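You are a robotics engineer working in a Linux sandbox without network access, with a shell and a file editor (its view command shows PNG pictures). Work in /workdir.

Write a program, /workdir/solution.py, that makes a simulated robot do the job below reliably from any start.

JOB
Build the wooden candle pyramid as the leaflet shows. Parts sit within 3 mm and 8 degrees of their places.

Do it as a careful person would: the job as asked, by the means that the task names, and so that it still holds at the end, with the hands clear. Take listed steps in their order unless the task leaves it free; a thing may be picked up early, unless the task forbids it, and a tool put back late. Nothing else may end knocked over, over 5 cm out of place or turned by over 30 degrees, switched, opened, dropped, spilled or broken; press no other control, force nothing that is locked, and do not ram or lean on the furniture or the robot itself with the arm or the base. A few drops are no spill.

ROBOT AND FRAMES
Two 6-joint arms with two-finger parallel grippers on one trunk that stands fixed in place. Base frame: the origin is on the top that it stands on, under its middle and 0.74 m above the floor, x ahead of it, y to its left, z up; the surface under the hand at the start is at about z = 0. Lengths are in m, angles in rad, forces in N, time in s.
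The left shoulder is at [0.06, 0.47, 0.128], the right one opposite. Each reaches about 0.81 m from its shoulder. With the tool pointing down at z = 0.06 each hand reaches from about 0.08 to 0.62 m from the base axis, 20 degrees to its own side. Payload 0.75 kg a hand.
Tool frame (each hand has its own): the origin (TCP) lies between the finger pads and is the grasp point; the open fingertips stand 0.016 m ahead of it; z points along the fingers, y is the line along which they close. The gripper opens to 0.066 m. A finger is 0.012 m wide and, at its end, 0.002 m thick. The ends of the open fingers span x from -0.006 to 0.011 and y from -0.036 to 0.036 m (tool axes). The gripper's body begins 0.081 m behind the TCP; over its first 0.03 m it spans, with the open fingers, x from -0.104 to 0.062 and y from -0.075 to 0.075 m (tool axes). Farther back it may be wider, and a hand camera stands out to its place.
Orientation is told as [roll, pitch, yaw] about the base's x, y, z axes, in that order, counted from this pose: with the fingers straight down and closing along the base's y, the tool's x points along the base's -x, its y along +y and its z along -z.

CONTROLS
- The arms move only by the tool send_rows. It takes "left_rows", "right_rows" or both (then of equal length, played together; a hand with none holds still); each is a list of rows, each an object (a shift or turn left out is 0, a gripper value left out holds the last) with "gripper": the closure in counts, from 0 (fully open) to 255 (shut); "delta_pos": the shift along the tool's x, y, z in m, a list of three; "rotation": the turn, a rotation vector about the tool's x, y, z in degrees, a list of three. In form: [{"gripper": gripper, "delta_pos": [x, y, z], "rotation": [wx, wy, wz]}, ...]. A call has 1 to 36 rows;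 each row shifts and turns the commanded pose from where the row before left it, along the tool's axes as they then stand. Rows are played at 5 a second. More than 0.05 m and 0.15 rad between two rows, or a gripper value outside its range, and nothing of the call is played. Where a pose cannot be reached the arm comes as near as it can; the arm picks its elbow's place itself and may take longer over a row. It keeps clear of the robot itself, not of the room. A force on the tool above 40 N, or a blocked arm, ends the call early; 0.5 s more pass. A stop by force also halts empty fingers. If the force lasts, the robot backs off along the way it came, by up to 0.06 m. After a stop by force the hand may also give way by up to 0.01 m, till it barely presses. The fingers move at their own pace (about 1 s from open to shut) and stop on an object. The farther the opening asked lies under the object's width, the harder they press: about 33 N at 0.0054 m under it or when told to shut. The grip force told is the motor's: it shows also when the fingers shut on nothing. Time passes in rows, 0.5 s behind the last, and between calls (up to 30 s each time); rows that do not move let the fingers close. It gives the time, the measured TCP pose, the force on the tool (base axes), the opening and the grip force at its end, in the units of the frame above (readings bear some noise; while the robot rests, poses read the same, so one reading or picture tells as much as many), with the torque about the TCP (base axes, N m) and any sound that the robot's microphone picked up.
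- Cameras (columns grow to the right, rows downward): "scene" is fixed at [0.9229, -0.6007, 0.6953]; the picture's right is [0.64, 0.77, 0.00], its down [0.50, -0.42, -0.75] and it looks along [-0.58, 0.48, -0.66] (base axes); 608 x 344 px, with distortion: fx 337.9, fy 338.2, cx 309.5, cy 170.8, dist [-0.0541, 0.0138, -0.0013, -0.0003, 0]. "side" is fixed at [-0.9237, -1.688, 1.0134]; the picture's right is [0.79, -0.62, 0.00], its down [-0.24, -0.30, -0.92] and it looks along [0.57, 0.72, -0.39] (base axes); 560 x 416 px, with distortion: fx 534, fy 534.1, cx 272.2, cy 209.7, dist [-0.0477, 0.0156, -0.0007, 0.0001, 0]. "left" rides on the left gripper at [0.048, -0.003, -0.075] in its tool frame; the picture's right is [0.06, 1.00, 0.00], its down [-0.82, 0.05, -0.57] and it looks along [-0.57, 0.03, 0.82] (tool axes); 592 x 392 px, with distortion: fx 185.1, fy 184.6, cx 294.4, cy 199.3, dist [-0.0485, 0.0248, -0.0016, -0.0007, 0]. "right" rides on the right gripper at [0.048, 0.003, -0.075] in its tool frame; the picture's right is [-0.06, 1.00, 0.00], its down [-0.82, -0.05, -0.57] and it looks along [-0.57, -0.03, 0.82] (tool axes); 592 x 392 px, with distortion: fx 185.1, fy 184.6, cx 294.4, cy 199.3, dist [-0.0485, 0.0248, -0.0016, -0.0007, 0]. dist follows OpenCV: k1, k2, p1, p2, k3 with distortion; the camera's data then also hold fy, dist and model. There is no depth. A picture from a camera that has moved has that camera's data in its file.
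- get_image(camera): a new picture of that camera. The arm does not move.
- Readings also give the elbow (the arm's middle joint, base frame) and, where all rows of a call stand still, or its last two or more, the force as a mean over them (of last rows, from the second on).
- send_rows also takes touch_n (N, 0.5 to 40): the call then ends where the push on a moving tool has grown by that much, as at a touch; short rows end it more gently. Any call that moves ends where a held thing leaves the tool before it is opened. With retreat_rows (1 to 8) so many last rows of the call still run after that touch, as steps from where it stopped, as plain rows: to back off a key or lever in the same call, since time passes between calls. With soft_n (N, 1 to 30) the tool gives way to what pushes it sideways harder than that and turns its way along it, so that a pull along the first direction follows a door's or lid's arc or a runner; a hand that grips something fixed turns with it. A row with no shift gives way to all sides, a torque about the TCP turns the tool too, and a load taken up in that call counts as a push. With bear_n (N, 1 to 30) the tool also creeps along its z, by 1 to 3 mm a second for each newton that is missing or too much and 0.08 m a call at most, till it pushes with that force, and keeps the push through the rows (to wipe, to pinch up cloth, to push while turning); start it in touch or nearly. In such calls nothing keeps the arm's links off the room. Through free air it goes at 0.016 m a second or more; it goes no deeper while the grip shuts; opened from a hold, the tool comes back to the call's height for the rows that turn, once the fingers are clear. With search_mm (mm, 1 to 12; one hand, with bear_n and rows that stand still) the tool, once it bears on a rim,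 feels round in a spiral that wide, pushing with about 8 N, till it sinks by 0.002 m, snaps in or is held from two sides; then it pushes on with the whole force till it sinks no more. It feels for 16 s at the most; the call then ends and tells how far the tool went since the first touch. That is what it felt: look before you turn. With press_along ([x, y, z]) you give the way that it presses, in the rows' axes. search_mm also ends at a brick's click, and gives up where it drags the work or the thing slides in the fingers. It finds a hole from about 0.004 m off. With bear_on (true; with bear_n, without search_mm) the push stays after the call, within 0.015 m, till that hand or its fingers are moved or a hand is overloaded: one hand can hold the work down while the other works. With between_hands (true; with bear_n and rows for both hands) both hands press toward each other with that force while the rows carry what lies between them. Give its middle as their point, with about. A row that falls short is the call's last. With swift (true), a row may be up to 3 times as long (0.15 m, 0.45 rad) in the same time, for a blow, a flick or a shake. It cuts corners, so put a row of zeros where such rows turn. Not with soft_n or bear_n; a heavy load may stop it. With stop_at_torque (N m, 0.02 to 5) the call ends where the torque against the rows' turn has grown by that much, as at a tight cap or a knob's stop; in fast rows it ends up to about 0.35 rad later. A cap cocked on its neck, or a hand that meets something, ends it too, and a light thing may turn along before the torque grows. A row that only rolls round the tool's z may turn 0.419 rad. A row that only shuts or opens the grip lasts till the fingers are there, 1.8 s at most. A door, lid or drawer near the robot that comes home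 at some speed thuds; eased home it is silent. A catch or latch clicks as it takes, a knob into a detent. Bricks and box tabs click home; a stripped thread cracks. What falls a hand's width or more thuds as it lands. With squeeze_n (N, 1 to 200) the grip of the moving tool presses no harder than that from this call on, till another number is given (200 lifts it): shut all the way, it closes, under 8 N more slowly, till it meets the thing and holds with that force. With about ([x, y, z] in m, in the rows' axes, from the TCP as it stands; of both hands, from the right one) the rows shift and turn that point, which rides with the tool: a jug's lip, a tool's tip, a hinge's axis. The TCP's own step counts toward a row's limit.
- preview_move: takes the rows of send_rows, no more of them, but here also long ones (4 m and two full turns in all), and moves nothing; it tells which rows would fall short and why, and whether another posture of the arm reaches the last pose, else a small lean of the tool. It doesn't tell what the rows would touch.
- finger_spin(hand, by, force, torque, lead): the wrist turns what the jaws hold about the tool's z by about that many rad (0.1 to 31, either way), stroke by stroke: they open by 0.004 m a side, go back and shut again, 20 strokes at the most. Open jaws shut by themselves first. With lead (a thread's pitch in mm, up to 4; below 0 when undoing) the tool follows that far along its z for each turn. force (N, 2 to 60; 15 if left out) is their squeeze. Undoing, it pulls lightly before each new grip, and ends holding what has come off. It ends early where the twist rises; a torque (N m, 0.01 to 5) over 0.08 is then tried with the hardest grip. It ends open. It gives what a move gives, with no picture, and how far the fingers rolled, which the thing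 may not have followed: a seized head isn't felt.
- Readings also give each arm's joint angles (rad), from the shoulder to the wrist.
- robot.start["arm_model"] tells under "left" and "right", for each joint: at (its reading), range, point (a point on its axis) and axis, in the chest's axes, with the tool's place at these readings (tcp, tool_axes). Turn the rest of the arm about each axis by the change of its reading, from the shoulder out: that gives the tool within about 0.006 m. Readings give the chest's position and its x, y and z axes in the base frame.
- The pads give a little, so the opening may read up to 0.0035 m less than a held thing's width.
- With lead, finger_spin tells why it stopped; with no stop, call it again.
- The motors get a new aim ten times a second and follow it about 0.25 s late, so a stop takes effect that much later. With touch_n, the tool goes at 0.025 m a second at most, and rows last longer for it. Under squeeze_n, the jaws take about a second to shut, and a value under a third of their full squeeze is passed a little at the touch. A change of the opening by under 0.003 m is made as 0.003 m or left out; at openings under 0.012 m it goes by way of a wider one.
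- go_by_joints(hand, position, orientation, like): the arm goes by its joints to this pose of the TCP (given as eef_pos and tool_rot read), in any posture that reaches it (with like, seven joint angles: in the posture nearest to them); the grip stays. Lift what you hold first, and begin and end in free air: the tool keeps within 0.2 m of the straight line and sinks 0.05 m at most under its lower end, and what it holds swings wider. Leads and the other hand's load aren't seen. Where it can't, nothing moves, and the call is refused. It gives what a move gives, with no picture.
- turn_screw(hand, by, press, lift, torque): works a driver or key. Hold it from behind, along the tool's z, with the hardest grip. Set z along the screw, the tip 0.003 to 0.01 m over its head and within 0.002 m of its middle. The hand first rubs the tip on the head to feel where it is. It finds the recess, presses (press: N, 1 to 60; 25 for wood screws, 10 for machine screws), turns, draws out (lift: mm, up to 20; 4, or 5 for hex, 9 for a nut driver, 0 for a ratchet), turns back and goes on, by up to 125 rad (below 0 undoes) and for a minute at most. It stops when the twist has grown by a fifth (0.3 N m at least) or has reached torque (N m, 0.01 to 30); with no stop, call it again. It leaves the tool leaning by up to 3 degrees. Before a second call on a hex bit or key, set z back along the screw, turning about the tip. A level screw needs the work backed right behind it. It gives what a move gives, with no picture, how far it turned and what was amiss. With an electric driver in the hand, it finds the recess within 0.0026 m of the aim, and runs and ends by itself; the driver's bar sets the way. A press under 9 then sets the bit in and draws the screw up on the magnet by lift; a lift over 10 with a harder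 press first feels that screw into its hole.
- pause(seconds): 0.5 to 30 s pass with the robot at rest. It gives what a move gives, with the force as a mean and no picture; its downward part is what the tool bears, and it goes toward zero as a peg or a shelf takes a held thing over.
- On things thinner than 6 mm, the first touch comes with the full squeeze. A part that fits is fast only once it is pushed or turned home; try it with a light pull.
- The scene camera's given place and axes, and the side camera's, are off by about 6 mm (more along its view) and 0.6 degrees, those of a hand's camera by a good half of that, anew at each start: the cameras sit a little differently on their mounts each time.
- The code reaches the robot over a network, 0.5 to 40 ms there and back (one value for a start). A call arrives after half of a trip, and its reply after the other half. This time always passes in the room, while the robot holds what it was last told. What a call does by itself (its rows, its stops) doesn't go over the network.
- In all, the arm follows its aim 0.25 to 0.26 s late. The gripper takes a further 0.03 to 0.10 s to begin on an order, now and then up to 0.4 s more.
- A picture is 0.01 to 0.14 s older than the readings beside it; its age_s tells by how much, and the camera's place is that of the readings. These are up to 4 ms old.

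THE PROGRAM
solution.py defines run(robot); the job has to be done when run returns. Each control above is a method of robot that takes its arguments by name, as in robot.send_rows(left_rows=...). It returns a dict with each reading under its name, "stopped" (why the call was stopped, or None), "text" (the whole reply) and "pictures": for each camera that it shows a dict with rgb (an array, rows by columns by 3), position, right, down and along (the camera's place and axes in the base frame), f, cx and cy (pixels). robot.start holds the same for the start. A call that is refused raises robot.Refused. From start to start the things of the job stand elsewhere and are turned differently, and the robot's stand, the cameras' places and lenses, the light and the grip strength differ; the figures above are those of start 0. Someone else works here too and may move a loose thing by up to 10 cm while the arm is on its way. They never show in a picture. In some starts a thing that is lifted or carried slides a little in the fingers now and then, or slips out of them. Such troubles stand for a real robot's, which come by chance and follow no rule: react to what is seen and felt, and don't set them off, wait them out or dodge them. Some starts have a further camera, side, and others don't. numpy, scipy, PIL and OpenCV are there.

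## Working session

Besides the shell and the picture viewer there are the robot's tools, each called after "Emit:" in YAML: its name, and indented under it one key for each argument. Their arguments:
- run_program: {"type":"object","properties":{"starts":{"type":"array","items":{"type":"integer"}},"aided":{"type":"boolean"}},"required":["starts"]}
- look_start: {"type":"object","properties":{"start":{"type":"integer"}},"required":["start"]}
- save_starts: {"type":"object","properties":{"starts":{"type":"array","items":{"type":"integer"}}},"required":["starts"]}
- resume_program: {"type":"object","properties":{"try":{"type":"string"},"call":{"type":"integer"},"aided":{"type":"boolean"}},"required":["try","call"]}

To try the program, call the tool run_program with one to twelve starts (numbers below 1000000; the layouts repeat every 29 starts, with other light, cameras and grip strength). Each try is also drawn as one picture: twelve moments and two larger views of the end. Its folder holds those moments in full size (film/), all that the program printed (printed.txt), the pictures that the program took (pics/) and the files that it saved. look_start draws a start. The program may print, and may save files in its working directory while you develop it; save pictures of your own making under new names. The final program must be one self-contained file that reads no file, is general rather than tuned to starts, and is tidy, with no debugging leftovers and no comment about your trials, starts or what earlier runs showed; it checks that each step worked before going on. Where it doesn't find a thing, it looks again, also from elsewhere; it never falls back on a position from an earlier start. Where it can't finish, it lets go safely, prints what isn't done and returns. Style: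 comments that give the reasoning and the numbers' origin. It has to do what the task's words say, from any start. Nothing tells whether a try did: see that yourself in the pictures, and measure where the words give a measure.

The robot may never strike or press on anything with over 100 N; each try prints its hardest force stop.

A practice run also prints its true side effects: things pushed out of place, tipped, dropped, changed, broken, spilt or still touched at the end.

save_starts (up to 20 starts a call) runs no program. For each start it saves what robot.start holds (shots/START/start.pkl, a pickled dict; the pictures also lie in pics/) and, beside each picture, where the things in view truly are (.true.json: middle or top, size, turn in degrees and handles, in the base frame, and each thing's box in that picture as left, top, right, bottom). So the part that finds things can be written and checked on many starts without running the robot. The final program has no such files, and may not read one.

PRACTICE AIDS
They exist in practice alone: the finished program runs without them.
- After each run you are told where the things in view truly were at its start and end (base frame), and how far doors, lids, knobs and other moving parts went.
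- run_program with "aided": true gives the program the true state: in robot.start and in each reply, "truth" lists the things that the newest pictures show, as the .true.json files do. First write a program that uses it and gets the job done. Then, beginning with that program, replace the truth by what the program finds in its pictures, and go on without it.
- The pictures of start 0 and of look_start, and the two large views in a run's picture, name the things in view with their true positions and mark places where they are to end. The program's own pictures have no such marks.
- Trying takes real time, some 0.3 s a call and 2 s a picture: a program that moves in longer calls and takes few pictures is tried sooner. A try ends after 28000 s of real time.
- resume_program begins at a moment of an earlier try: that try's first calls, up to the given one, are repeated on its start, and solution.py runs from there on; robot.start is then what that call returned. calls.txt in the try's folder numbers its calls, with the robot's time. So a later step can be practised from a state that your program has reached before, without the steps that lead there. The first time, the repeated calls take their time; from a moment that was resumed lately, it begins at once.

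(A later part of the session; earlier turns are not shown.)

```bash
cd /workdir && cat src/12_parts.py src/20_vision.py
```

```text
# Sizes in mm, measured by fitting these solids to close pictures. Each part stands on z = 0.
SOCKETS, CUPS, RINGS = circle(68, 3), circle(83, 3, np.pi / 3), circle(30, 3)
BLADE = [(23.9, -7), (73.8, -19.9), (84.7, -12), (84.7, 12), (73.8, 19.9), (23.9, 7)]
PITCH = shift(z=8.1) @ turn(0, 28.5 * DEG)  # the blade's plane in its vane
RAY = np.array([(x, y, z) for y in (-3.3, 3.3) for x, z in ((0, 0), (4.4, 6.07), (0, 16.8), (-4.4, 6.07))])
SHAPES = {
    "base": Shape([solid((101, 0), (103, 5), (103, 12.3), (100, 18.1)), ((0, 0), [(2.5, 18.1), (2.5, 25.6), (0, 25.6)])]
                  + [(c, tube(12.9, 8.05, 18.1, 31)) for c in SOCKETS]
                  + [(c, [(16, 18.1), (16, 19)] + tube(10.15, 7.05, 19, 30)) for c in CUPS]),
    "turntable": Shape([solid((46, 10), (46, 16.2)), solid((4.05, 16.2), (4.05, 150)), solid((12, 0), (12, 10))]
                       + [(c, tube(12.4, 9.1, 16.2, 22)) for c in RINGS]),
    "tree": Shape([solid((8.2, 0), (8.2, 9), (11.7, 9.6), (11.9, 18.1), (9.6, 22.9), (10.05, 30.2), (8.2, 32.8), (0.6, 52))]),
    "snowman": Shape([solid((8.5, 0), (8.5, 8.2), (7.2, 10), (11.6, 16.1), (11.6, 24.4), (7.1, 30.6), (8.5, 34.2),
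                            (8.8, 43.6), (8.9, 44.1), (5.3, 44.1), (5.3, 52))]),
    "bell": Shape([solid((8, 0), (8, 8), (11.7, 9.9), (12.1, 12.5), (9.5, 19.3), (9.4, 33.6), (7.1, 39.3), (2.9, 41.7),
                         (4, 45.6), (2, 48))]),
    "pillar": Shape([solid((7.7, 0), (7.8, 15.8), (7.2, 23.7), (6.5, 35.6), (7.7, 48), (7.9, 85), (6.1, 92.2), (7.95, 99.7),
                           (7.95, 106), (3.8, 106), (3.8, 122))]),
    "candle": Shape([solid((6.7, 0), (6.7, 63.2), (3.5, 68), (1.5, 70))]),
    "yoke": Shape([solid((21, 0), (21, 14))],
                  [apply(turn(2, k * 120 * DEG), prism(rectangle(10, 81.1, -10.9, 10.9), 0, 11.5)) for k in range(3)],
                  [level(circle(4.9, 16), 14)] + [level(c + circle(4.75, 16), 11.5) for c in SOCKETS]),
    "hub": Shape([solid((9, 0), (9, 16), (31, 16), (31, 38)), ((0, 0), tube(8, 4.1, 38, 48))], (),
                 [apply(turn(2, k * 60 * DEG), level(rectangle(15.9, 26.15, -2.6, 2.6), 38)) for k in range(6)]),
    # A vane's origin lies on its peg's axis, in the underside of its bar; x leads out along the blade.
    "vane": Shape(hulls=[np.vstack([prism(rectangle(-5, 5, -2.4, 2.4), -16, 0), level(rectangle(-3.7, 3.7, -1.3, 1.3), -18)]),
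                         prism(rectangle(-5, 33.7, -3.85, 3.85), 0, 14), apply(PITCH, prism(BLADE, -1.3, 1.3))]),
    "star": Shape([solid((3.7, 0), (3.7, 23))], [apply(shift(z=30.4) @ turn(1, k * 72 * DEG), RAY) for k in range(5)]),
    "holder": Shape([solid((22, 0), (22, 4.3)), ((0, 0), tube(9.7, 4.3, 4.3, 13.2))]),
    "rail": Shape((), [prism(rectangle(-12, 36, -141, 141), 8, 26), prism(rectangle(-14, 36, -141, 141), 0, 8)],
                  [level(rectangle(-5.5, 5.5, y - 3.3, y + 3.3), 26) for y in range(-125, 126, 50)]),
    "leaflet": Shape(hulls=[[(x, y, z) for y in (-210, 210) for x, z in ((0, 0), (3, 0), (144, 265.5), (147, 265.5))],
                            prism(rectangle(3, 200, -210, 210), 0, 3)]),
    "rack": Shape([((x, y), tube(12.75, 8.7, 8, 17.8)) for x in (-30, 30) for y in (-60, 0, 60)],
                  [prism(rectangle(-51.7, 51.7, -84.7, 84.7), 0, 8)]),
}
COLOURS = dict(base="brown", hub="brown", turntable="pale", vane="birch", pillar="pale", rack="wood", rail="wood", holder="wood",
               yoke="red", candle="red", bell="yellow", star="yellow", tree="green", snowman="grey", leaflet="white", tips="black")
# Directions in a part that can point up when it has fallen (faces of its convex hull under its centre of mass).
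FALLEN = dict(vane=[(0, 0.22, -0.97), (0, 0.71, -0.71), (-0.19, -0.68, 0.71)], tree=[(0.97, 0, -0.25)], snowman=[(1, 0, -0.1)],
              bell=[(1, 0, -0.12)], pillar=[(1, 0, 0)], candle=[(1, 0, 0)], star=[(0, 1, 0)], yoke=[(0, 0, -1)],
              hub=[(0.6, 0, 0.8), (1, 0, 0), (0.4, 0, -0.9)], turntable=[(0.28, 0, 0.96), (0.95, 0, -0.3)])

# The hand, in the fingers' frame. A finger's y counts from the plane of its pad: TIP is the outline that
# its own camera sees, FINGER holds all of it.
TIP = np.array([(8.2, 0, 17.5), (-1.25, 0, 17.5), (18.4, 6, -31.6), (-26.2, 6.8, -56), (18.4, 21, -31.6), (-26.2, 29, -56)])
FINGER = np.array([(8.6, -0.4, 18), (-1.7, -0.4, 18), (8.6, 2.6, 18), (-1.7, 2.6, 18), (19, 5.5, -31), (-27, 6, -56),
                   (19, 22, -31), (-27, 30, -56), (23, 5, -83), (-21, 5, -83), (23, 43, -83), (-21, 43, -83), (22, 42, -46), (-21, 42, -46)])
SHAPES["tips"] = Shape(hulls=[(TIP + [0, 33, 0]) * [1, s, 1] for s in (-1, 1)])
FINGERS = [(s, Shape(hulls=[FINGER * [1, s, 1]])) for s in (-1, 1)]
PALM = Shape([solid((42, -235), (42, -111))],
             [prism(rectangle(-35, 35, -75, 75), -111, -81), prism(rectangle(-104, 0, -24, 24), -135, -81),
              prism(rectangle(0, 62, -20, 20), -110, -78)])
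LINK = Shape([solid((40, -30), (40, 330))])  # an upper arm or a forearm, along z
FOOT = Shape([solid((105, 0), (105, 15), (80, 20), (80, 160))], [prism(rectangle(-215, 0, -60, 60), 0, 60)])
MAST = Shape([solid((50, 0), (50, 60), (30, 80), (30, 600))])
FIXTURES = [(FOOT, shift(0.06, 0.47)), (FOOT, shift(0.06, -0.47)), (MAST, shift(-0.04) @ turn(1, -0.15))]
# The robot refuses to take a hand this near to its feet and its mast; preview_move shows the outlines.
KEEP_OUT = {FOOT: Shape([solid((105, 0), (105, 15), (85, 20), (85, 290))], [prism(rectangle(-215, 94, -94, 94), 0, 125)]),
            MAST: Shape([solid((86, 0), (86, 80), (68, 110), (68, 600))])}
BARRIERS = [(KEEP_OUT[shape], T) for shape, T in FIXTURES]


class Body:
    """A thing with its own pose: on the table, on a parent that it moves with, or in the fingers of a holder."""

    def __init__(self, kind, own, parent=None):
        self.kind, self.shape = kind, SHAPES[kind]
        self.own, self.parent, self.holder = own, parent, None
        self.seated = False
        self.excused = False  # it was missed at a glance and yet found in place: glances don't show it well

    @property
    def place(self):
        return self.holder.hand() @ self.own if self.holder else self.parent.place @ self.own if self.parent else self.own

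    @property
    def chain(self):
        """The body and all that carry it."""
        return [self] + (self.parent.chain if self.parent else [])

    def attach(self, parent=None, holder=None):
        """Change what carries the body; it stays where it is."""
        place = self.place
        if self.holder:
            self.holder.held = None
        if holder:
            holder.held = self
        self.own, self.parent, self.holder = np.eye(4), parent, holder
        self.own = inv(self.place) @ place


# ---------------------------------------------------------------------------- seeing

TABLE_COLOUR = np.array([110.0, 150.0, 122.0])  # pictures are balanced so that the green top has this colour
RANDOM = np.random.default_rng(0)


def cross_matrix(p):
    return np.cross(np.eye(3), p)


def spread(frame, mm, degrees):
    """Turns standard normal numbers into small motions of a body: with these deviations along and about the
    axes of `frame`, which is given in the body's axes."""
    R, p = frame[:3, :3], frame[:3, 3]
    sizes = np.r_[np.broadcast_to(mm, 3) * MM, np.broadcast_to(degrees, 3) * DEG]
    return np.block([[R, cross_matrix(p) @ R], [np.zeros((3, 3)), R]]) * sizes


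def upright_spread(T, mm, degrees, about=(0, 0, 0)):
    """The same with the base frame's axes, for a body at T, turning about a point of the body."""
    return spread(pose(about, T[:3, :3].T), mm, degrees)


class View:
    """What a hand's camera sees at the joints q, from the pose C, and what stands in its way. Without a
    picture it serves to judge a viewpoint."""

    def __init__(self, arm, q, bodies, picture=None):
        self.arm, self.q, self.bodies, self.mate = arm, q, bodies, None
        data = arm.robot.start["pictures"][arm.side] if picture is None else picture
        self.f, self.c = np.array([data["f"], data["fy"]]), np.array([data["cx"], data["cy"]])
        self.lens, self.size = np.array(data["dist"], float), np.array(np.shape(data["rgb"])[1::-1])
        if picture is not None:
            rgb = np.asarray(picture["rgb"], np.float32)
            some = rgb[:220:4, ::4].reshape(-1, 3)  # the fingers fill the rest
            green = some[(some[:, 1] > 1.06 * some[:, 0]) & (some[:, 1] > some[:, 2]) & (some[:, 1] > 45)]
            if len(green) > 600:
                arm.gain = TABLE_COLOUR / np.median(green, 0)
            self.image, self.fields = rgb * arm.gain.astype(np.float32), {}
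        self.C = self.expected = arm.camera(q)
        # A calibrated arm's error at the work, 0.12 m before the camera.
        self.spread = spread(shift(z=0.12), 0.6, 0.2)
        other = arm.other
        self.other_hand = other.hand()
        self.near_screens = [(shape, inv(arm.eye) @ shift(y=s * arm.gap / 2)) for s, shape in FINGERS]
        self.far_screens = [(shape, shift(y=s * other.gap / 2)) for s, shape in FINGERS] + [(PALM, np.eye(4))]

    @property
    def hand(self):
        return self.C @ inv(self.arm.eye)

    def seen(self, body):
        """The body's pose in the camera's frame."""
        if body.holder is self.arm:
            return inv(self.arm.eye) @ body.own
        if body.holder:
            return inv(self.C) @ (self.mate.hand if self.mate else self.other_hand) @ body.own
        return inv(self.C) @ body.place

    def project(self, P):
        x, y = (P[..., i] / np.maximum(P[..., 2], 1e-4) for i in (0, 1))
        k1, k2, p1, p2, _ = self.lens
        r2 = np.minimum(x * x + y * y, 4)
        radial = 1 + r2 * (k1 + r2 * k2)
        return np.stack([x * radial + 2 * p1 * x * y + p2 * (r2 + 2 * x * x),
                         y * radial + p1 * (r2 + 2 * y * y) + 2 * p2 * x * y], -1) * self.f + self.c

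    def covers(self, P, uv):
        """Within the picture, less its far corners, where the lens model no longer holds."""
        return (P[:, 2] > 0.02) & (np.hypot(P[:, 0], P[:, 1]) < 1.35 * P[:, 2]) & ((uv > 4) & (uv < self.size - 5)).all(1)

    def unhidden(self, P, bodies):
        other = inv(self.C) @ (self.mate.hand if self.mate else self.other_hand)
        screens = [(b.shape, self.seen(b)) for b in bodies] + [(shape, other @ T) for shape, T in self.far_screens]
        free = np.ones(len(P), bool)
        for shape, T in self.near_screens + screens:
            T = inv(T)
            free[free] = ~shape.hides(T[:3, 3], apply(T, P[free]))
        return free

    def edges(self, bodies, screens=None):
        """For each body the edge points that should show: body point, pixel, normal in the picture (outward
        on outlines), whether it is an outline, and a weight."""
        parts = []
        for k, body in enumerate(bodies):
            T = self.seen(body)
            points, tangents, outward, outline = body.shape.edges(inv(T)[:3, 3])
            parts.append(np.c_[points, apply(T, points), tangents @ T[:3, :3].T, outward @ T[:3, :3].T, outline, np.full(len(points), k)])
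        rows = np.vstack(parts)
        rows = rows[self.covers(rows[:, 3:6], self.project(rows[:, 3:6]))]
        screens = self.bodies if screens is None else screens
        rows = rows[self.unhidden(rows[:, 3:6], list(bodies) + [b for b in screens if b not in bodies])]
        P = rows[:, 3:6]
        uv = self.project(P)
        along = self.project(P + Shape.STEP * MM * rows[:, 6:9]) - uv
        normal = unit(along[:, ::-1] * [-1, 1])
        normal *= np.where(((self.project(P + 1e-4 * rows[:, 9:12]) - uv) * normal).sum(1) < 0, -1, 1)[:, None]
        weight = np.minimum(np.linalg.norm(along, axis=1) / 3, 1)  # points closer than 3 px tell the same
        i, j = cKDTree(uv).query_pairs(3.6, output_type="ndarray").T
        across = np.abs(((uv[j] - uv[i]) * normal[i]).sum(1))
        blurred = (across > 0.7) & (across < 2.6) & (np.abs((normal[i] * normal[j]).sum(1)) > 0.8)
        weight[np.union1d(i[blurred], j[blurred])] *= 0.2  # edges this close run together in the picture
        return [(rows[m, :3], uv[m], normal[m], rows[m, 12] > 0, weight[m]) for m in rows[:, 13] == np.arange(len(bodies))[:, None]]

    def sample(self, image, uv, how=cv2.INTER_LINEAR):
        uv = uv.astype(np.float32)
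        return cv2.remap(image, uv[..., 0], uv[..., 1], how, borderMode=cv2.BORDER_REPLICATE)

    def steps(self, uv, normal, reach):
        """The four strongest colour steps across each edge point: their offsets (px) and strengths."""
        offsets = np.arange(-reach - 1.5, reach + 1.51, 0.5)
        line = uv[:, None] + offsets[:, None] * normal[:, None]
        profile = sum(self.sample(self.image, line + k * normal[:, None, ::-1] * [-1, 1], cv2.INTER_CUBIC) for k in (-1, 0, 1)) / 3
        slope = np.sqrt(((profile[:, 2:] - profile[:, :-2]) ** 2).mean(2))
        a, b, c = slope[:, :-2], slope[:, 1:-1], slope[:, 2:]
        strength = np.where((b > a) & (b >= c), b, 0)
        at = offsets[2:-2] + 0.25 * (a - c) / np.minimum(a - 2 * b + c, -1e-6)
        order = np.argsort(-strength, axis=1)[:, :4]
        return np.take_along_axis(at, order, 1), np.take_along_axis(strength, order, 1)

    def field(self, colour, blur):
        """Per pixel: the edges' doubled direction (which averages out in clutter) and the likeness to a colour."""
        if "edges" not in self.fields:
            smooth = cv2.GaussianBlur(self.image, (0, 0), 0.9)
            gx, gy = cv2.Sobel(smooth, -1, 1, 0) / 8, cv2.Sobel(smooth, -1, 0, 1) / 8
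            xx, xy, yy = (gx * gx).sum(2), (gx * gy).sum(2), (gy * gy).sum(2)
            self.fields["edges"] = np.dstack([xx - yy, 2 * xy]) / (xx + yy + 120)[..., None]
        if (colour, blur) not in self.fields:
            edges = cv2.GaussianBlur(self.fields["edges"], (0, 0), blur) * np.float32(np.hypot(1, blur / 1.5))
            self.fields[colour, blur] = np.dstack([edges, cv2.GaussianBlur(self.likeness(colour), (0, 0), blur)])
        return self.fields[colour, blur]

    def likeness(self, colour):
        return likeness(colour, cv2.GaussianBlur(self.image, (0, 0), 0.7))

    def open_to(self, bodies, hands=True):
        """Per pixel: 1 where neither a hand nor one of these bodies stands in the picture."""
        mask = np.ones(self.size[::-1], np.uint8)
        other = inv(self.C) @ self.other_hand
        screens = self.near_screens + [(shape, other @ T) for shape, T in self.far_screens]
        screens += [(shape, inv(self.C) @ T) for shape, T in FIXTURES]
        for shape, T in screens * hands + [(b.shape, self.seen(b)) for b in bodies]:
            for piece in shape.pieces:
                P = apply(T, piece)
                P = P[(P[:, 2] > 0.005) & (np.hypot(P[:, 0], P[:, 1]) < 2.5 * P[:, 2])]
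                if len(P) > 2:
                    cv2.fillConvexPoly(mask, cv2.convexHull(np.round(self.project(P)).astype(np.int32)), 0)
        return cv2.erode(mask, np.ones((3, 3)))


def above(x, limit, width):
    return np.clip(0.5 + 0.5 * (x - limit) / width, 0, 1)


def likeness(colour, image):
    """How well each pixel suits a colour, 0 to 1. The limits lie between the clusters of the parts' pixels,
    in log ratios of the channels, which shadows hardly change."""
    r, g, b = np.log(np.moveaxis(image, -1, 0) + 12)
    warm, yellow, light = r - g, g - b, (r + g + b) / 3
    wood = above(warm, -0.17, 0.05) * above(-warm, -0.42, 0.08) * above(-yellow, -0.75, 0.1) * above(light, 4.15, 0.2)
    return {"black": lambda: above(-g, -4.2, 0.25),
            "table": lambda: above(-warm, 0.17, 0.05) * above(yellow, 0.08, 0.04),
            "green": lambda: above(yellow - warm, 0.72, 0.12) * above(-warm, 0.3, 0.1),
            "red": lambda: above(warm - 0.5 * yellow, 0.24, 0.1),
            "yellow": lambda: above(yellow - warm, 0.54, 0.1) * above(warm, -0.14, 0.06) * above(yellow, 0.5, 0.1),
            "white": lambda: wood * above(-yellow, -0.25, 0.05) * above(-warm, -0.04, 0.05) * above(light, 4.6, 0.2),
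            "grey": lambda: above(warm, -0.14, 0.05) * above(-warm, -0.06, 0.05) * above(-yellow, -0.28, 0.06),
            "pale": lambda: wood * above(yellow - 2 * warm, 0.2, 0.09) * above(yellow, 0.15, 0.05),
            "birch": lambda: wood * above(-warm, -0.13, 0.13),
            "brown": lambda: wood * above(2 * warm - yellow, -0.14, 0.09),
            "wood": lambda: wood * above(yellow + warm, 0.14, 0.06)}[colour]()


def search(views, body, motions, starts=None, count=700):
    """Random search for a body about its pose, or about each of several, with normal numbers put through
    `motions`. It narrows in from a blurred picture to a sharp one and returns the best score."""
    results = []
    for start in [body.own] if starts is None else starts:
        body.own = start
        sights, size = [], 1.0
        for view in views:
            (points, uv, normal, outline, weight), = view.edges([body])
            if len(points) > 5:
                some = RANDOM.choice(len(points), min(len(points), 110), replace=False, p=weight / weight.sum())
                T = view.seen(body)
                sights.append((view, T, points[some], normal[some], outline[some], weight.sum() ** 0.5))
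                moved = view.project(apply(T @ motion(RANDOM.normal(size=(20, 6)) @ motions.T), points[some]))
                size = max(size, np.median(np.abs(moved - uv[some])) * 1.5)
        best, scale, top = np.zeros((1, 6)), 1.0, -1.0
        while sights and scale * size > 0.45:
            blur = 5.0 if scale * size > 12 else 2.5 if scale * size > 4 else 1.0
            n = count if scale == 1 else count // 3
            tries = np.vstack([best, best[RANDOM.integers(len(best), size=n)] + scale * RANDOM.normal(size=(n, 6))])
            moves, score = motion(tries @ motions.T), -0.004 * (tries ** 2).sum(1)
            for view, T, points, normal, outline, share in sights:
                uv, field = view.project(apply(T @ moves, points)), view.field(COLOURS[body.kind], blur)
                value = view.sample(field, uv)
                value = (value[..., 0] * (normal[:, 0] ** 2 - normal[:, 1] ** 2) + value[..., 1] * 2 * normal[:, 0] * normal[:, 1]).mean(1)
                if outline.any():
                    across = normal[outline] * (1 + blur)
                    inner, outer = (view.sample(field, uv[:, outline] + s * across)[..., 2].mean(1) for s in (-1, 1))
                    value += 0.6 * inner - 0.3 * outer
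                score += value * share / sum(s[-1] for s in sights)
            order = np.argsort(-score)
            best, top, scale = tries[order[:6]], score[order[0]], scale * 0.4
        results.append((top, start @ motion(motions @ best[0])))
    results.sort(key=lambda r: -r[0])
    body.own = results[0][1]
    return results


def fit(views, free, stages=((5, 2.0), (3, 1.2), (3, 0.9))):
    """Fit bodies and cameras to the edges in the pictures.

    free maps each body to its spread about its present pose, or to (pose, spread). Each stage gives how far
    edges are sought and their scale in px. Returns for each body the share of its edges that were found and
    their number; view.firmness tells how well each camera is pinned down."""
    bodies = list(free)
    priors = [p if isinstance(p, tuple) else (b.own, p) for b, p in free.items()] + [(v.expected, v.spread) for v in views]
    slot = {item: np.arange(6 * k, 6 * k + 6) for k, item in enumerate(bodies + list(views))}
    weights = [np.linalg.inv(S @ S.T) for _, S in priors]
    for reach, scale in stages:
        matches = [(view, body, points, uv, normal, weight, *view.steps(uv, normal, reach))
                   for view in views for body, (points, uv, normal, _, weight) in zip(bodies, view.edges(bodies)) if len(points) > 2]
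        for _ in range(3):
            A, b = np.zeros((6 * len(slot), 6 * len(slot))), np.zeros(6 * len(slot))
            found = {body: np.zeros(2) for body in bodies}
            for view in views:
                view.firmness = np.zeros((6, 6))
            for view, body, points, uv, normal, weight, offsets, strength in matches:
                T = view.seen(body)
                P = apply(T, points)
                miss = offsets - ((view.project(P) - uv) * normal).sum(1)[:, None]
                trust = strength ** 2 / (strength ** 2 + 100) / (1 + (miss / scale) ** 2) ** 2
                pick = np.arange(len(P)), (trust * strength ** 0.3).argmax(1)
                miss, trust = miss[pick], trust[pick] * weight
                found[body] += trust.sum(), weight.sum()
                g = normal * view.f / P[:, 2:]
                g = np.c_[g, -(g * P[:, :2]).sum(1) / P[:, 2]]  # px of miss per m in the camera's frame

                def lever(frame):
                    g_there = g @ frame[:3, :3]
                    return np.c_[g_there, np.cross(apply(inv(frame), P), g_there)]

                columns = {link: lever(view.seen(link)) for link in body.chain if link in slot}
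                if body.holder is not view.arm:
                    columns[view] = -lever(np.eye(4))
                    view.firmness += columns[view].T @ (columns[view] * trust[:, None]) / scale ** 2
                    if body.holder and view.mate in slot:
                        columns[view.mate] = lever(inv(view.C) @ view.mate.C)
                J, at = np.hstack(list(columns.values())), np.concatenate([slot[item] for item in columns])
                A[np.ix_(at, at)] += J.T @ (J * trust[:, None]) / scale ** 2
                b[at] += J.T @ (trust * miss) / scale ** 2
            now = [body.own for body in bodies] + [view.C for view in views]
            for at, T, (T0, _), W in zip(slot.values(), now, priors, weights):
                A[np.ix_(at, at)] += W
                b[at] -= W @ change(T0, T)
            moves = motion(np.linalg.solve(A, b).reshape(-1, 6))
            for body, move in zip(bodies, moves):
                body.own = body.own @ move
            for view, move in zip(views, moves[len(bodies):]):
                view.C = view.C @ move
    return {body: (hit / max(total, 1), total) for body, (hit, total) in found.items()}
```

```bash
cd /workdir && cat src/30_arm.py src/40_space.py src/45_calibrate.py
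```

```text
# ---------------------------------------------------------------------------- arms

# Link lengths and joint ranges from robot.start["arm_model"]; the ranges keep a margin, and the
# wrist stays bent one way, so that each pose has a single posture.
UPPER, FORE, HAND = np.array([0.05955, 0.0, 0.3]), 0.3, 0.1997
LOWEST = np.array([-3.0, -1.7, 0.45, -2.6, 0.22, -2.95])
HIGHEST = np.array([3.0, 1.15, 2.95, 2.6, 2.1, 2.95])
WIDEST, EMPTY = 66 * MM, 0.6 * MM  # the fingers wide open, and shut on nothing (a blade reads 1.4 mm)
PAD_GIVE = 4.5 * MM  # the opening reads up to 3.5 mm under a held thing's width; 1 mm more for the width's own error
FINGERS_DOWN = np.diag([-1.0, 1.0, -1.0, 1.0])  # the tool at roll = pitch = yaw = 0
# The hand cameras on their mounts as the task tells them (shift, rotation vector).
MOUNTS = {"left": motion([0.048, -0.0029, -0.0747, -0.4901, -0.4620, 1.4593]),
          "right": motion([0.048, 0.0029, -0.0747, -0.4688, -0.4981, 1.5739])}


class Arm:
    """One arm: its kinematics, what is known of their errors, and its motion.

    Joint vectors q are always in terms of the readings. hand(q) is where the fingers then truly are."""

    def __init__(self, robot, side):
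        self.robot, self.side = robot, side
        self.sign = 1.0 if side == "left" else -1.0
        self.shoulder = np.array([0.06, 0.47 * self.sign, 0.128])
        self.eye = MOUNTS[side]     # the camera in the fingers' frame
        self.local = np.eye(4)      # what the last look showed of the error that remains at this place
        self.other = None
        self.held, self.width = None, 0.0  # the body in its fingers, and how wide it is there
        self.gain = np.ones(3)      # colour balance of its camera
        self.failures = []          # hand poses at which the present step has gone wrong
        self.trim = np.zeros(6)
        self.calibrate(np.zeros(18))
        self.read(robot.start)
        self.aim = self.q

    def frames(self, q):
        """Elbow, wrist and tool poses of the ideal arm."""
        elbow = pose(self.shoulder) @ turn(2, q[..., 0]) @ turn(1, q[..., 1]) @ pose(UPPER) @ turn(1, q[..., 2])
        wrist = elbow @ shift(z=FORE) @ turn(2, q[..., 3]) @ turn(1, q[..., 4])
        return elbow, wrist, wrist @ turn(2, q[..., 5]) @ shift(z=HAND)

    def tool(self, q):
        return self.frames(q)[2]

    def inverse(self, T):
        """Joints of the ideal arm for tool poses; NaN out of reach."""
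        w = T[..., :3, 3] - HAND * T[..., :3, 2] - self.shoulder
        out, upper, rake = np.hypot(w[..., 0], w[..., 1]), np.linalg.norm(UPPER), np.arctan2(UPPER[0], UPPER[2])
        c = (out ** 2 + w[..., 2] ** 2 - upper ** 2 - FORE ** 2) / (2 * upper * FORE)
        bend = np.arccos(np.where(np.abs(c) <= 1, c, np.nan))
        q0 = np.arctan2(w[..., 1], w[..., 0])
        q1 = np.arctan2(out, w[..., 2]) - np.arctan2(FORE * np.sin(bend), upper + FORE * c) - rake
        M = turn(1, -q1 - bend - rake) @ turn(2, -q0) @ T
        return np.stack([q0, q1, bend + rake, np.arctan2(M[..., 1, 2], M[..., 0, 2]),
                         np.arccos(np.clip(M[..., 2, 2], -1, 1)), np.arctan2(M[..., 2, 1], -M[..., 2, 0])], -1)

    def calibrate(self, errors):
        """errors: the joints' zeros, the seat of the arm's foot and the seat of the camera (6 each)."""
        self.errors, self.zeros = errors, errors[:6]
        self.foot = pose(self.shoulder) @ motion(errors[6:12]) @ pose(-self.shoulder)
        self.mount = self.eye @ motion(errors[12:])

    def camera(self, q):
        return self.foot @ self.tool(q + self.zeros) @ self.mount

    def hand(self, q=None):
        return self.local @ self.camera(self.q if q is None else q) @ inv(self.eye)

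    def joints(self, H):
        """Readings at which the fingers are at the poses H; NaN where the arm can't get there."""
        q = self.inverse(inv(self.local @ self.foot) @ H @ (self.eye @ inv(self.mount))) - self.zeros
        return np.where(((q > LOWEST) & (q < HIGHEST)).all(-1, keepdims=True), q, np.nan)

    def read(self, reply):
        R = Rotation.from_euler("xyz", reply[self.side + "_tool_rot"]).as_matrix()
        self.q = self.inverse(pose(reply[self.side + "_eef_pos"], R) @ FINGERS_DOWN)
        self.gap = reply[self.side + "_finger_gap"]
        self.force = np.array(reply[self.side + "_ft_force"])

    def order(self, q, way):
        """What to command so that the joints come to q, moving in the directions `way` (-1 to 1 each).

        Each joint sags under its load and sticks within a band of friction. Both were measured by stepping
        to and fro at many postures: in mrad, with the shoulder's load in N m from the links' weights."""
        elbow, wrist, tool = (np.einsum("...i,...i", T[..., :2, 3] - self.shoulder[:2], turn(2, q[..., 0])[..., :2, 0])
                              for T in self.frames(q))
        load = (7.6 * elbow + 8.5 * wrist + 4.0 * tool)[..., None]
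        shoulder = np.eye(6)[1]
        sag = np.array([0, 1.5, 6.8, 0, 1.5, 0]) + 3.2 * load * shoulder
        band = np.array([2.3, 8.2, 7.2, 2.6, 3.6, 3.0]) + 1.6 * np.abs(load) * shoulder
        return q + (band * way - sag) * 1e-3 + self.trim

    def sync(self):
        """Make the robot's commanded pose a known one, the one that holds the arm where it is."""
        self.trim = np.zeros(6)
        self.aim = self.order(self.q, 0)
        T = self.tool(self.aim) @ FINGERS_DOWN
        try:
            self.read(self.robot.go_by_joints(hand=self.side, position=T[:3, 3].tolist(),
                                              orientation=Rotation.from_matrix(T[:3, :3]).as_euler("xyz").tolist()))
        except self.robot.Refused:
            self.aim = self.q

    def solids(self):
        """The arm as an obstacle: shapes with their poses."""
        elbow, wrist, _ = (self.foot @ T for T in self.frames(self.q + self.zeros))
        upper = elbow @ turn(1, np.arctan2(UPPER[0], UPPER[2]) - self.q[2] - self.zeros[2]) @ shift(z=-FORE)
        H = self.hand()
        return [(LINK, upper), (LINK, elbow), (PALM, H)] + [(shape, H @ shift(y=s * self.gap / 2)) for s, shape in FINGERS]

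    def send(self, aims, grip=None, **options):
        """Play joint aims as rows, and see that the robot played them all and that nothing fell."""
        for first in range(0, len(aims), 36):
            part = aims[first:first + 36]
            T = self.tool(np.vstack([self.aim, part]))
            rows = [{"delta_pos": d[:3].tolist(), "rotation": (d[3:] / DEG).tolist()} for d in change(T[:-1], T[1:])]
            if grip is not None:
                rows[0]["gripper"] = grip
            try:
                reply = self.robot.send_rows(**{self.side + "_rows": rows}, **options)
            except self.robot.Refused as refusal:
                self.sync()
                raise Trouble(f"the {self.side} arm refused: {refusal}")
            self.aim, why = part[-1], reply["stopped"] or ""
            arms = [self, self.other]
            for arm in arms:
                arm.read(reply)
            fallen = [arm.held for arm in arms if arm.held and (arm.gap < EMPTY or "left the tool" in why and arm.side + " hand" in why)]
            if why or "out of reach" in reply["text"] or "would meet" in reply["text"] or fallen:
                for body in fallen:
                    body.attach()
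                for arm in arms:
                    arm.sync()
                raise Lost(fallen[0]) if fallen else Trouble(f"the {self.side} arm was stopped")

    def follow(self, path, **options):
        """Move through these joints, one row each, and come to rest at the last."""
        steps = np.diff(np.vstack([self.q, path]), axis=0)
        way = np.clip((steps + np.vstack([steps[1:], steps[-1:]])) / 0.003, -1, 1)
        aims = self.order(np.asarray(path), way)
        self.send(np.vstack([aims, aims[-1], self.order(path[-1], 0.5 * way[-1])]), **options)

    def swing(self, stops, **options):
        """Go from one joint vector to the next, at up to 0.035 m and 0.12 rad a row, easing into each."""
        path, here = [], self.q
        for q in stops:
            T = self.tool(np.linspace(here, q, 13))
            steps = change(T[:-1], T[1:])
            rows = 12 * max(np.linalg.norm(steps[:, :3], axis=1).max() / 0.035, np.linalg.norm(steps[:, 3:], axis=1).max() / 0.12)
            pace = np.r_[0.5, np.ones(int(rows)), 0.6, 0.3, 0.1]
            path += list(here + np.outer(np.cumsum(pace) / pace.sum(), q - here))
            here = q
        self.trim = np.zeros(6)
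        self.follow(path, **options)

    def line(self, A, B, step):
        """Joints along the straight way from hand pose A to B, at most `step` apart; NaN where it can't be."""
        d = change(A, B)
        n = 1 + int(max(np.linalg.norm(d[:3]), 0.12 * np.linalg.norm(d[3:])) / step)
        return self.joints(A @ motion(np.outer(np.arange(1, n + 1) / n, d)))

    def glide(self, H, step=8 * MM, slack=7 * MM):
        """Go straight to H. In free air the hand ends within 4 mm of it; more than `slack` means that it is held up."""
        path = self.line(self.hand(), H, step)
        if np.isnan(path).any():
            raise Trouble(f"the {self.side} arm can't reach")
        self.follow(path)
        if np.linalg.norm(self.hand()[:3, 3] - H[:3, 3]) > slack:
            self.sync()
            raise Trouble(f"the {self.side} hand is held up")

    def settle(self, H, within=0.5 * MM, step=8 * MM):
        """Glide to H, then take up what friction leaves of the way."""
        self.glide(H, step)
        for _ in range(2):
            if np.linalg.norm(self.hand()[:3, 3] - H[:3, 3]) < within:
                break
            q = self.joints(H)
            self.trim = np.clip(self.trim + 0.4 * (q - self.q), -0.006, 0.006)
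            self.follow([q])

    def grip(self, gap, rows=3, **options):
        """Open or shut the fingers where the arm stands; 0.262 mm a count."""
        self.send(np.tile(self.aim, (rows, 1)), grip=counts(gap), **options)


def counts(gap):
    return int(np.clip(round((WIDEST - gap) / 0.000261), 0, 255)) if gap > 0 else 255
# ---------------------------------------------------------------------------- keeping clear

def spheres():
    """Spheres (centre, radius) on one finger and on the rest of the hand, finest at the fingertip."""
    finger = FINGERS[1][1].surface
    tip = finger[:, 2] > -12 * MM
    fine, coarse, palm = thinned(finger[tip], 4.5 * MM), thinned(finger[~tip], 13 * MM), thinned(PALM.surface, 26 * MM)
    return (np.vstack([np.c_[fine, np.zeros(len(fine))], np.c_[coarse, np.full(len(coarse), 2 * MM)]]),
            np.c_[palm, np.full(len(palm), 6 * MM)])


FINGER_SPHERES, PALM_SPHERES = spheres()
AMPLE = 30 * MM  # clearances are not told apart beyond this


def hand_spheres(gap):
    finger = FINGER_SPHERES + [0, min(gap, WIDEST) / 2, 0, 0]
    return np.vstack([finger, finger * [1, -1, 1, 1], PALM_SPHERES])


def ease(Q):
    """A cost for postures: it grows toward the joints' limits and is infinite out of reach."""
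    margin = np.minimum(Q - LOWEST, HIGHEST - Q)
    return np.nan_to_num((0.1 / (margin + 0.1)).sum(-1) + 0.1 * np.abs(Q[..., 3]) + 0.05 * np.abs(Q[..., 5]), nan=np.inf)


def least_distance(points, radii, solids, table=True):
    """For each set of spheres (first axis), how near it comes to the solids or the table."""
    best = np.minimum((points[..., 2] - radii).min(1), AMPLE) if table else np.full(len(points), AMPLE)
    low, high = points.min(1) - radii.max() - AMPLE, points.max(1) + radii.max() + AMPLE
    for shape, T in solids:
        box = apply(T, shape.corners)
        sets = np.flatnonzero(((low < box.max(0)) & (high > box.min(0))).all(1) & (best > 0))
        if len(sets):
            P = apply(inv(T), points[sets].reshape(-1, 3)).reshape(len(sets), -1, 3)
            beyond = np.maximum(shape.corners[0] - P, P - shape.corners[-1]).max(2) - radii
            i, j = np.nonzero(beyond < best[sets, None])
            np.minimum.at(best, sets[i], np.maximum(shape.distance(P[i, j]), beyond[i, j] + radii[j]) - radii[j])
    return best


class Field:
    """A distance function as a table over a box (its lowest and highest corner), AMPLE beyond."""

    CELL = 2 * MM

    def __init__(self, distance, low, high):
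        self.low = low - AMPLE - self.CELL
        grid = np.stack(np.meshgrid(*map(np.arange, self.low, high + AMPLE + 2 * self.CELL, [self.CELL] * 3), indexing="ij"), -1)
        self.table = distance(grid.reshape(-1, 3)).reshape(grid.shape[:3]).astype(np.float32)

    def __call__(self, P):
        cell = np.clip(((P - self.low) / self.CELL + 0.5).astype(np.int32), 0, np.array(self.table.shape) - 1)
        return self.table[cell[..., 0], cell[..., 1], cell[..., 2]]


PALM_FIELD = Field(PALM.distance, *PALM.corners[[0, -1]])
SHANK_FIELD = Field(lambda P: np.maximum(FINGERS[1][1].distance(P), P[:, 2] + 12 * MM), *FINGERS[1][1].corners[[0, -1]])
SLIM = {SHAPES[kind]: thinned(SHAPES[kind].skin, 7 * MM) for kind in FALLEN}


def slim_distance(H, gap, solids):
    """The parts are slim enough to pass between the spheres, so their points are measured against the hand too."""
    best, middle = np.full(len(H), AMPLE), (H @ shift(z=-0.11))[:, :3, 3]
    for shape, T in solids:
        if shape in SLIM:
            near = np.flatnonzero(np.linalg.norm(middle - apply(T, shape.middle), axis=1) < 0.135 + AMPLE + shape.radius)
            if len(near):
                P = apply(inv(H[near]) @ T, SLIM[shape])
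                best[near] = np.minimum(best[near], PALM_FIELD(P).min(1) - MM)
                P[..., 1] = np.abs(P[..., 1]) - min(gap, WIDEST) / 2
                best[near] = np.minimum(best[near], SHANK_FIELD(P).min(1) - MM)
    return best


class Space:
    """The two arms among the things on the table."""

    def __init__(self, robot):
        self.robot = robot
        self.arms = [Arm(robot, "left"), Arm(robot, "right")]
        self.arms[1].other, self.arms[0].other = self.arms
        self.bodies = []
        self.unseen = []  # solids that stand for whatever has not been looked at yet

    def solids(self, arm, skip=()):
        """What is in the arm's way; skip may name bodies and the other arm."""
        other = arm.other
        return (BARRIERS + self.unseen + ([] if other in skip else other.solids())
                + [(b.shape, b.place) for b in self.bodies if b.holder is not arm and b not in skip and b.holder not in skip])

    @staticmethod
    def room(H, gap, solids, table=True):
        """Clearance of a hand at work, where the fingertips need only a third of what the rest needs."""
        shape = hand_spheres(gap)
        tips = shape[:, 3] == 0
        return np.min([3 * least_distance(apply(H, shape[tips, :3]), shape[tips, 3], solids, table),
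                       least_distance(apply(H, shape[~tips, :3]), shape[~tips, 3], solids, table), slim_distance(H, gap, solids)], 0)

    def clearance(self, arm, Q, gap=None, skip=(), load=True):
        """How near the arm, at each of the joint vectors Q, comes to anything; with load, what it holds counts."""
        gap = arm.gap if gap is None else gap
        shape, H, solids = hand_spheres(gap), arm.hand(Q), self.solids(arm, skip)
        if load and arm.held:
            skin = apply(arm.held.own, SLIM[arm.held.shape])
            shape = np.vstack([shape, np.c_[skin, np.zeros(len(skin))]])
        elbow, wrist, _ = (T[:, None, :3, 3] for T in arm.frames(Q + arm.zeros))
        links = elbow + np.linspace(0, 1, 9)[:, None] * (wrist - elbow)
        return np.minimum(slim_distance(H, gap, solids), least_distance(
            np.hstack([apply(H, shape[:, :3]), links]), np.r_[shape[:, 3], np.full(links.shape[1], 0.04)], solids))

    def route(self, arm, goal, gap=None, margin=15 * MM):
        """Joint stops from where the arm is to the goal, or None. The margin allows for the arm's lag; it
        shrinks toward ends that lie closer to something themselves."""
        start = arm.q
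        ends = arm.hand(np.array([start, goal]))[:, :3, 3]
        room = 0.7 * self.clearance(arm, np.array([start, goal]), gap) - 0.5 * MM

        def length(a, b):
            T = arm.tool(np.linspace(a, b, 5))
            steps = change(T[:-1], T[1:])
            return np.linalg.norm(steps[:, :3], axis=1).sum() + 0.12 * np.linalg.norm(steps[:, 3:], axis=1).sum()

        def free(a, b):
            Q = np.linspace(a, b, 2 + int(length(a, b) / 0.012))
            away = np.linalg.norm(arm.hand(Q)[:, None, :3, 3] - ends, axis=2)
            need = np.minimum((room + 0.2 * away).min(1), margin)
            return all((self.clearance(arm, Q[k::4], gap) > need[k::4]).all() for k in (2, 0, 1, 3) if len(Q[k::4]))

        def exits(q):
            """The joints themselves and those reached from them by rising or drawing back, nearest first."""
            H, found = arm.hand(q), [q]
            for far in (0.05, 0.1, 0.16, 0.24):
                inward = unit((arm.shoulder - H[:3, 3]) * [1, 1, 0])
                ways = np.array([UP, -H[:3, 2], unit(UP + inward), inward, *unit(UP + RANDOM.normal(size=(2, 3)))])
                found += [p for p in arm.joints(pose(far * ways) @ H) if np.isfinite(p).all() and free(q, p)]
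            return found

        if free(start, goal):
            return [goal]
        outs, ins = exits(start), exits(goal)
        pairs = sorted(((a, b) for a in outs for b in ins), key=lambda p: length(start, p[0]) + length(*p) + length(p[1], goal))
        ways = [[a, b] for a, b in pairs[1:25]]
        for a, b in pairs[:60:2]:  # by way of a folded posture, high above everything
            middle = (a + b) / 2
            middle[1:3] = RANDOM.uniform([-0.9, 0.9], [-0.1, 1.7])
            ways.append([a, middle, b])
        for way in ways + [[a, np.r_[a[0], -0.8, 1.4, a[3:]], np.r_[b[0], -0.8, 1.4, b[3:]], b] for a, b in pairs[::5]]:
            if all(free(a, b) for a, b in zip(way, way[1:])):
                return [q for q in way if q is not start and q is not goal] + [goal]
        return None

    def travel(self, arm, goal, gap=None):
        """Go to these joints, opening or closing empty fingers to `gap` on the way. False if no way is free."""
        routes = (self.route(arm, goal, None if gap is None else max(gap, arm.gap), margin * MM) for margin in (15, 15, 9))
        stops = next(filter(None, routes), None) if np.isfinite(goal).all() else None
        if stops is None:
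            return False
        arm.swing(stops, grip=None if gap is None else counts(gap))
        return True

    def look(self, arm):
        picture = self.robot.get_image(camera=arm.side)["pictures"][arm.side]
        return View(arm, arm.q, self.bodies, picture)
# ---------------------------------------------------------------------------- calibration

def find_fingers(view):
    """Place a camera on its hand from the open fingers in its picture."""
    arm, tips = view.arm, Body("tips", None)
    tips.holder, tips.own = arm, np.eye(4)
    view.near_screens = []
    loose = spread(arm.eye, 4, 0.4)  # the task's error of a hand's camera
    search([view], tips, loose)
    fit([view], {tips: (np.eye(4), loose)})
    arm.eye = inv(tips.own) @ arm.eye
    arm.calibrate(arm.errors)


class Calibration:
    """Learns both arms' errors from pictures of the base, whose place on the table is learnt with them."""

    # Deviations of an arm's errors, set to give the 2 to 6 degrees and some millimetres that the task tells.
    ARM = np.r_[[0.03] * 6, [0.005] * 3, [0.005] * 3, [0.002] * 3, [0.002] * 3]

    def __init__(self, arms, base):
        self.arms, self.base, self.origin = arms, base, base.own
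        self.sizes = np.r_[self.ARM, self.ARM, 0.05, 0.05, 0.5]
        self.x, self.cover = np.zeros(len(self.sizes)), np.eye(len(self.sizes))
        self.sights = []

    def adopt(self, x):
        errors = x * self.sizes
        for k, arm in enumerate(self.arms):
            arm.calibrate(errors[18 * k:18 * k + 18])
        self.base.own = self.origin @ shift(*errors[36:38]) @ turn(2, errors[38])

    def slopes(self, measure):
        """A measure's value and its slopes by each unknown."""
        values = []
        for nudge in np.vstack([1e-4 * np.eye(len(self.x)), 0 * self.x]):
            self.adopt(self.x + nudge)
            values.append(measure())
        return values[-1], (np.array(values[:-1]) - values[-1]).T / 1e-4

    def misses(self):
        blocks = []
        for arm in self.arms:
            mine = [s for s in self.sights if s[0].arm is arm]
            if mine:
                views, seen, root = zip(*mine)
                miss = change(self.base.own @ np.array(seen), arm.camera(np.array([v.q for v in views])))
                blocks.append(np.einsum("kij,kj->ki", np.array(root), miss))
        return np.vstack(blocks).ravel()

    def solve(self):
        for _ in range(3):
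            miss, J = self.slopes(self.misses)
            trust = np.repeat(1 / (1 + (miss.reshape(-1, 6) ** 2).mean(1) / 4), 6)  # a false fit must not drag the rest
            self.cover = np.linalg.inv(J.T @ (J * trust[:, None]) + np.eye(len(self.x)))
            self.x = self.x - self.cover @ (J.T @ (trust * miss) + self.x)
        self.adopt(self.x)

    def add(self, view):
        """Find the base in this view, within what is still unknown, and learn from it."""
        arm, probe = view.arm, Body("base", self.base.own)
        view.C = arm.camera(view.q)
        _, J = self.slopes(lambda: change(probe.own, view.C @ inv(arm.camera(view.q)) @ self.base.own))
        doubt = np.linalg.cholesky(J @ self.cover @ J.T + np.diag([1e-6] * 3 + [3e-5] * 3))
        turned = np.linalg.norm(doubt[5]) > 0.2
        search([view], probe, doubt * ([[1]] * 5 + [[0.3 if turned else 1]]),
               [probe.own @ turn(2, k * 15 * DEG) for k in (range(-4, 4) if turned else (0, 0))])
        view.C = view.expected = self.base.own @ inv(probe.own) @ view.C
        usual, view.spread = view.spread, spread(shift(z=0.25), 10, 4)
        share, count = fit([view], {self.base: spread(np.eye(4), 0.001, 0.001)})[self.base]
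        view.spread = usual
        if share < 0.35 or count < 80:
            return False
        # Edge errors run alike along an outline, and the arm's model itself is good to 0.3 mm and 1.5 mrad.
        doubt = np.linalg.inv(view.firmness / 3 + np.eye(6)) + np.diag([0.3 * MM] * 3 + [0.0012] * 3) ** 2
        self.sights.append((view, inv(self.base.own) @ view.C, np.linalg.cholesky(np.linalg.inv(doubt)).T))
        self.solve()
        return True
```

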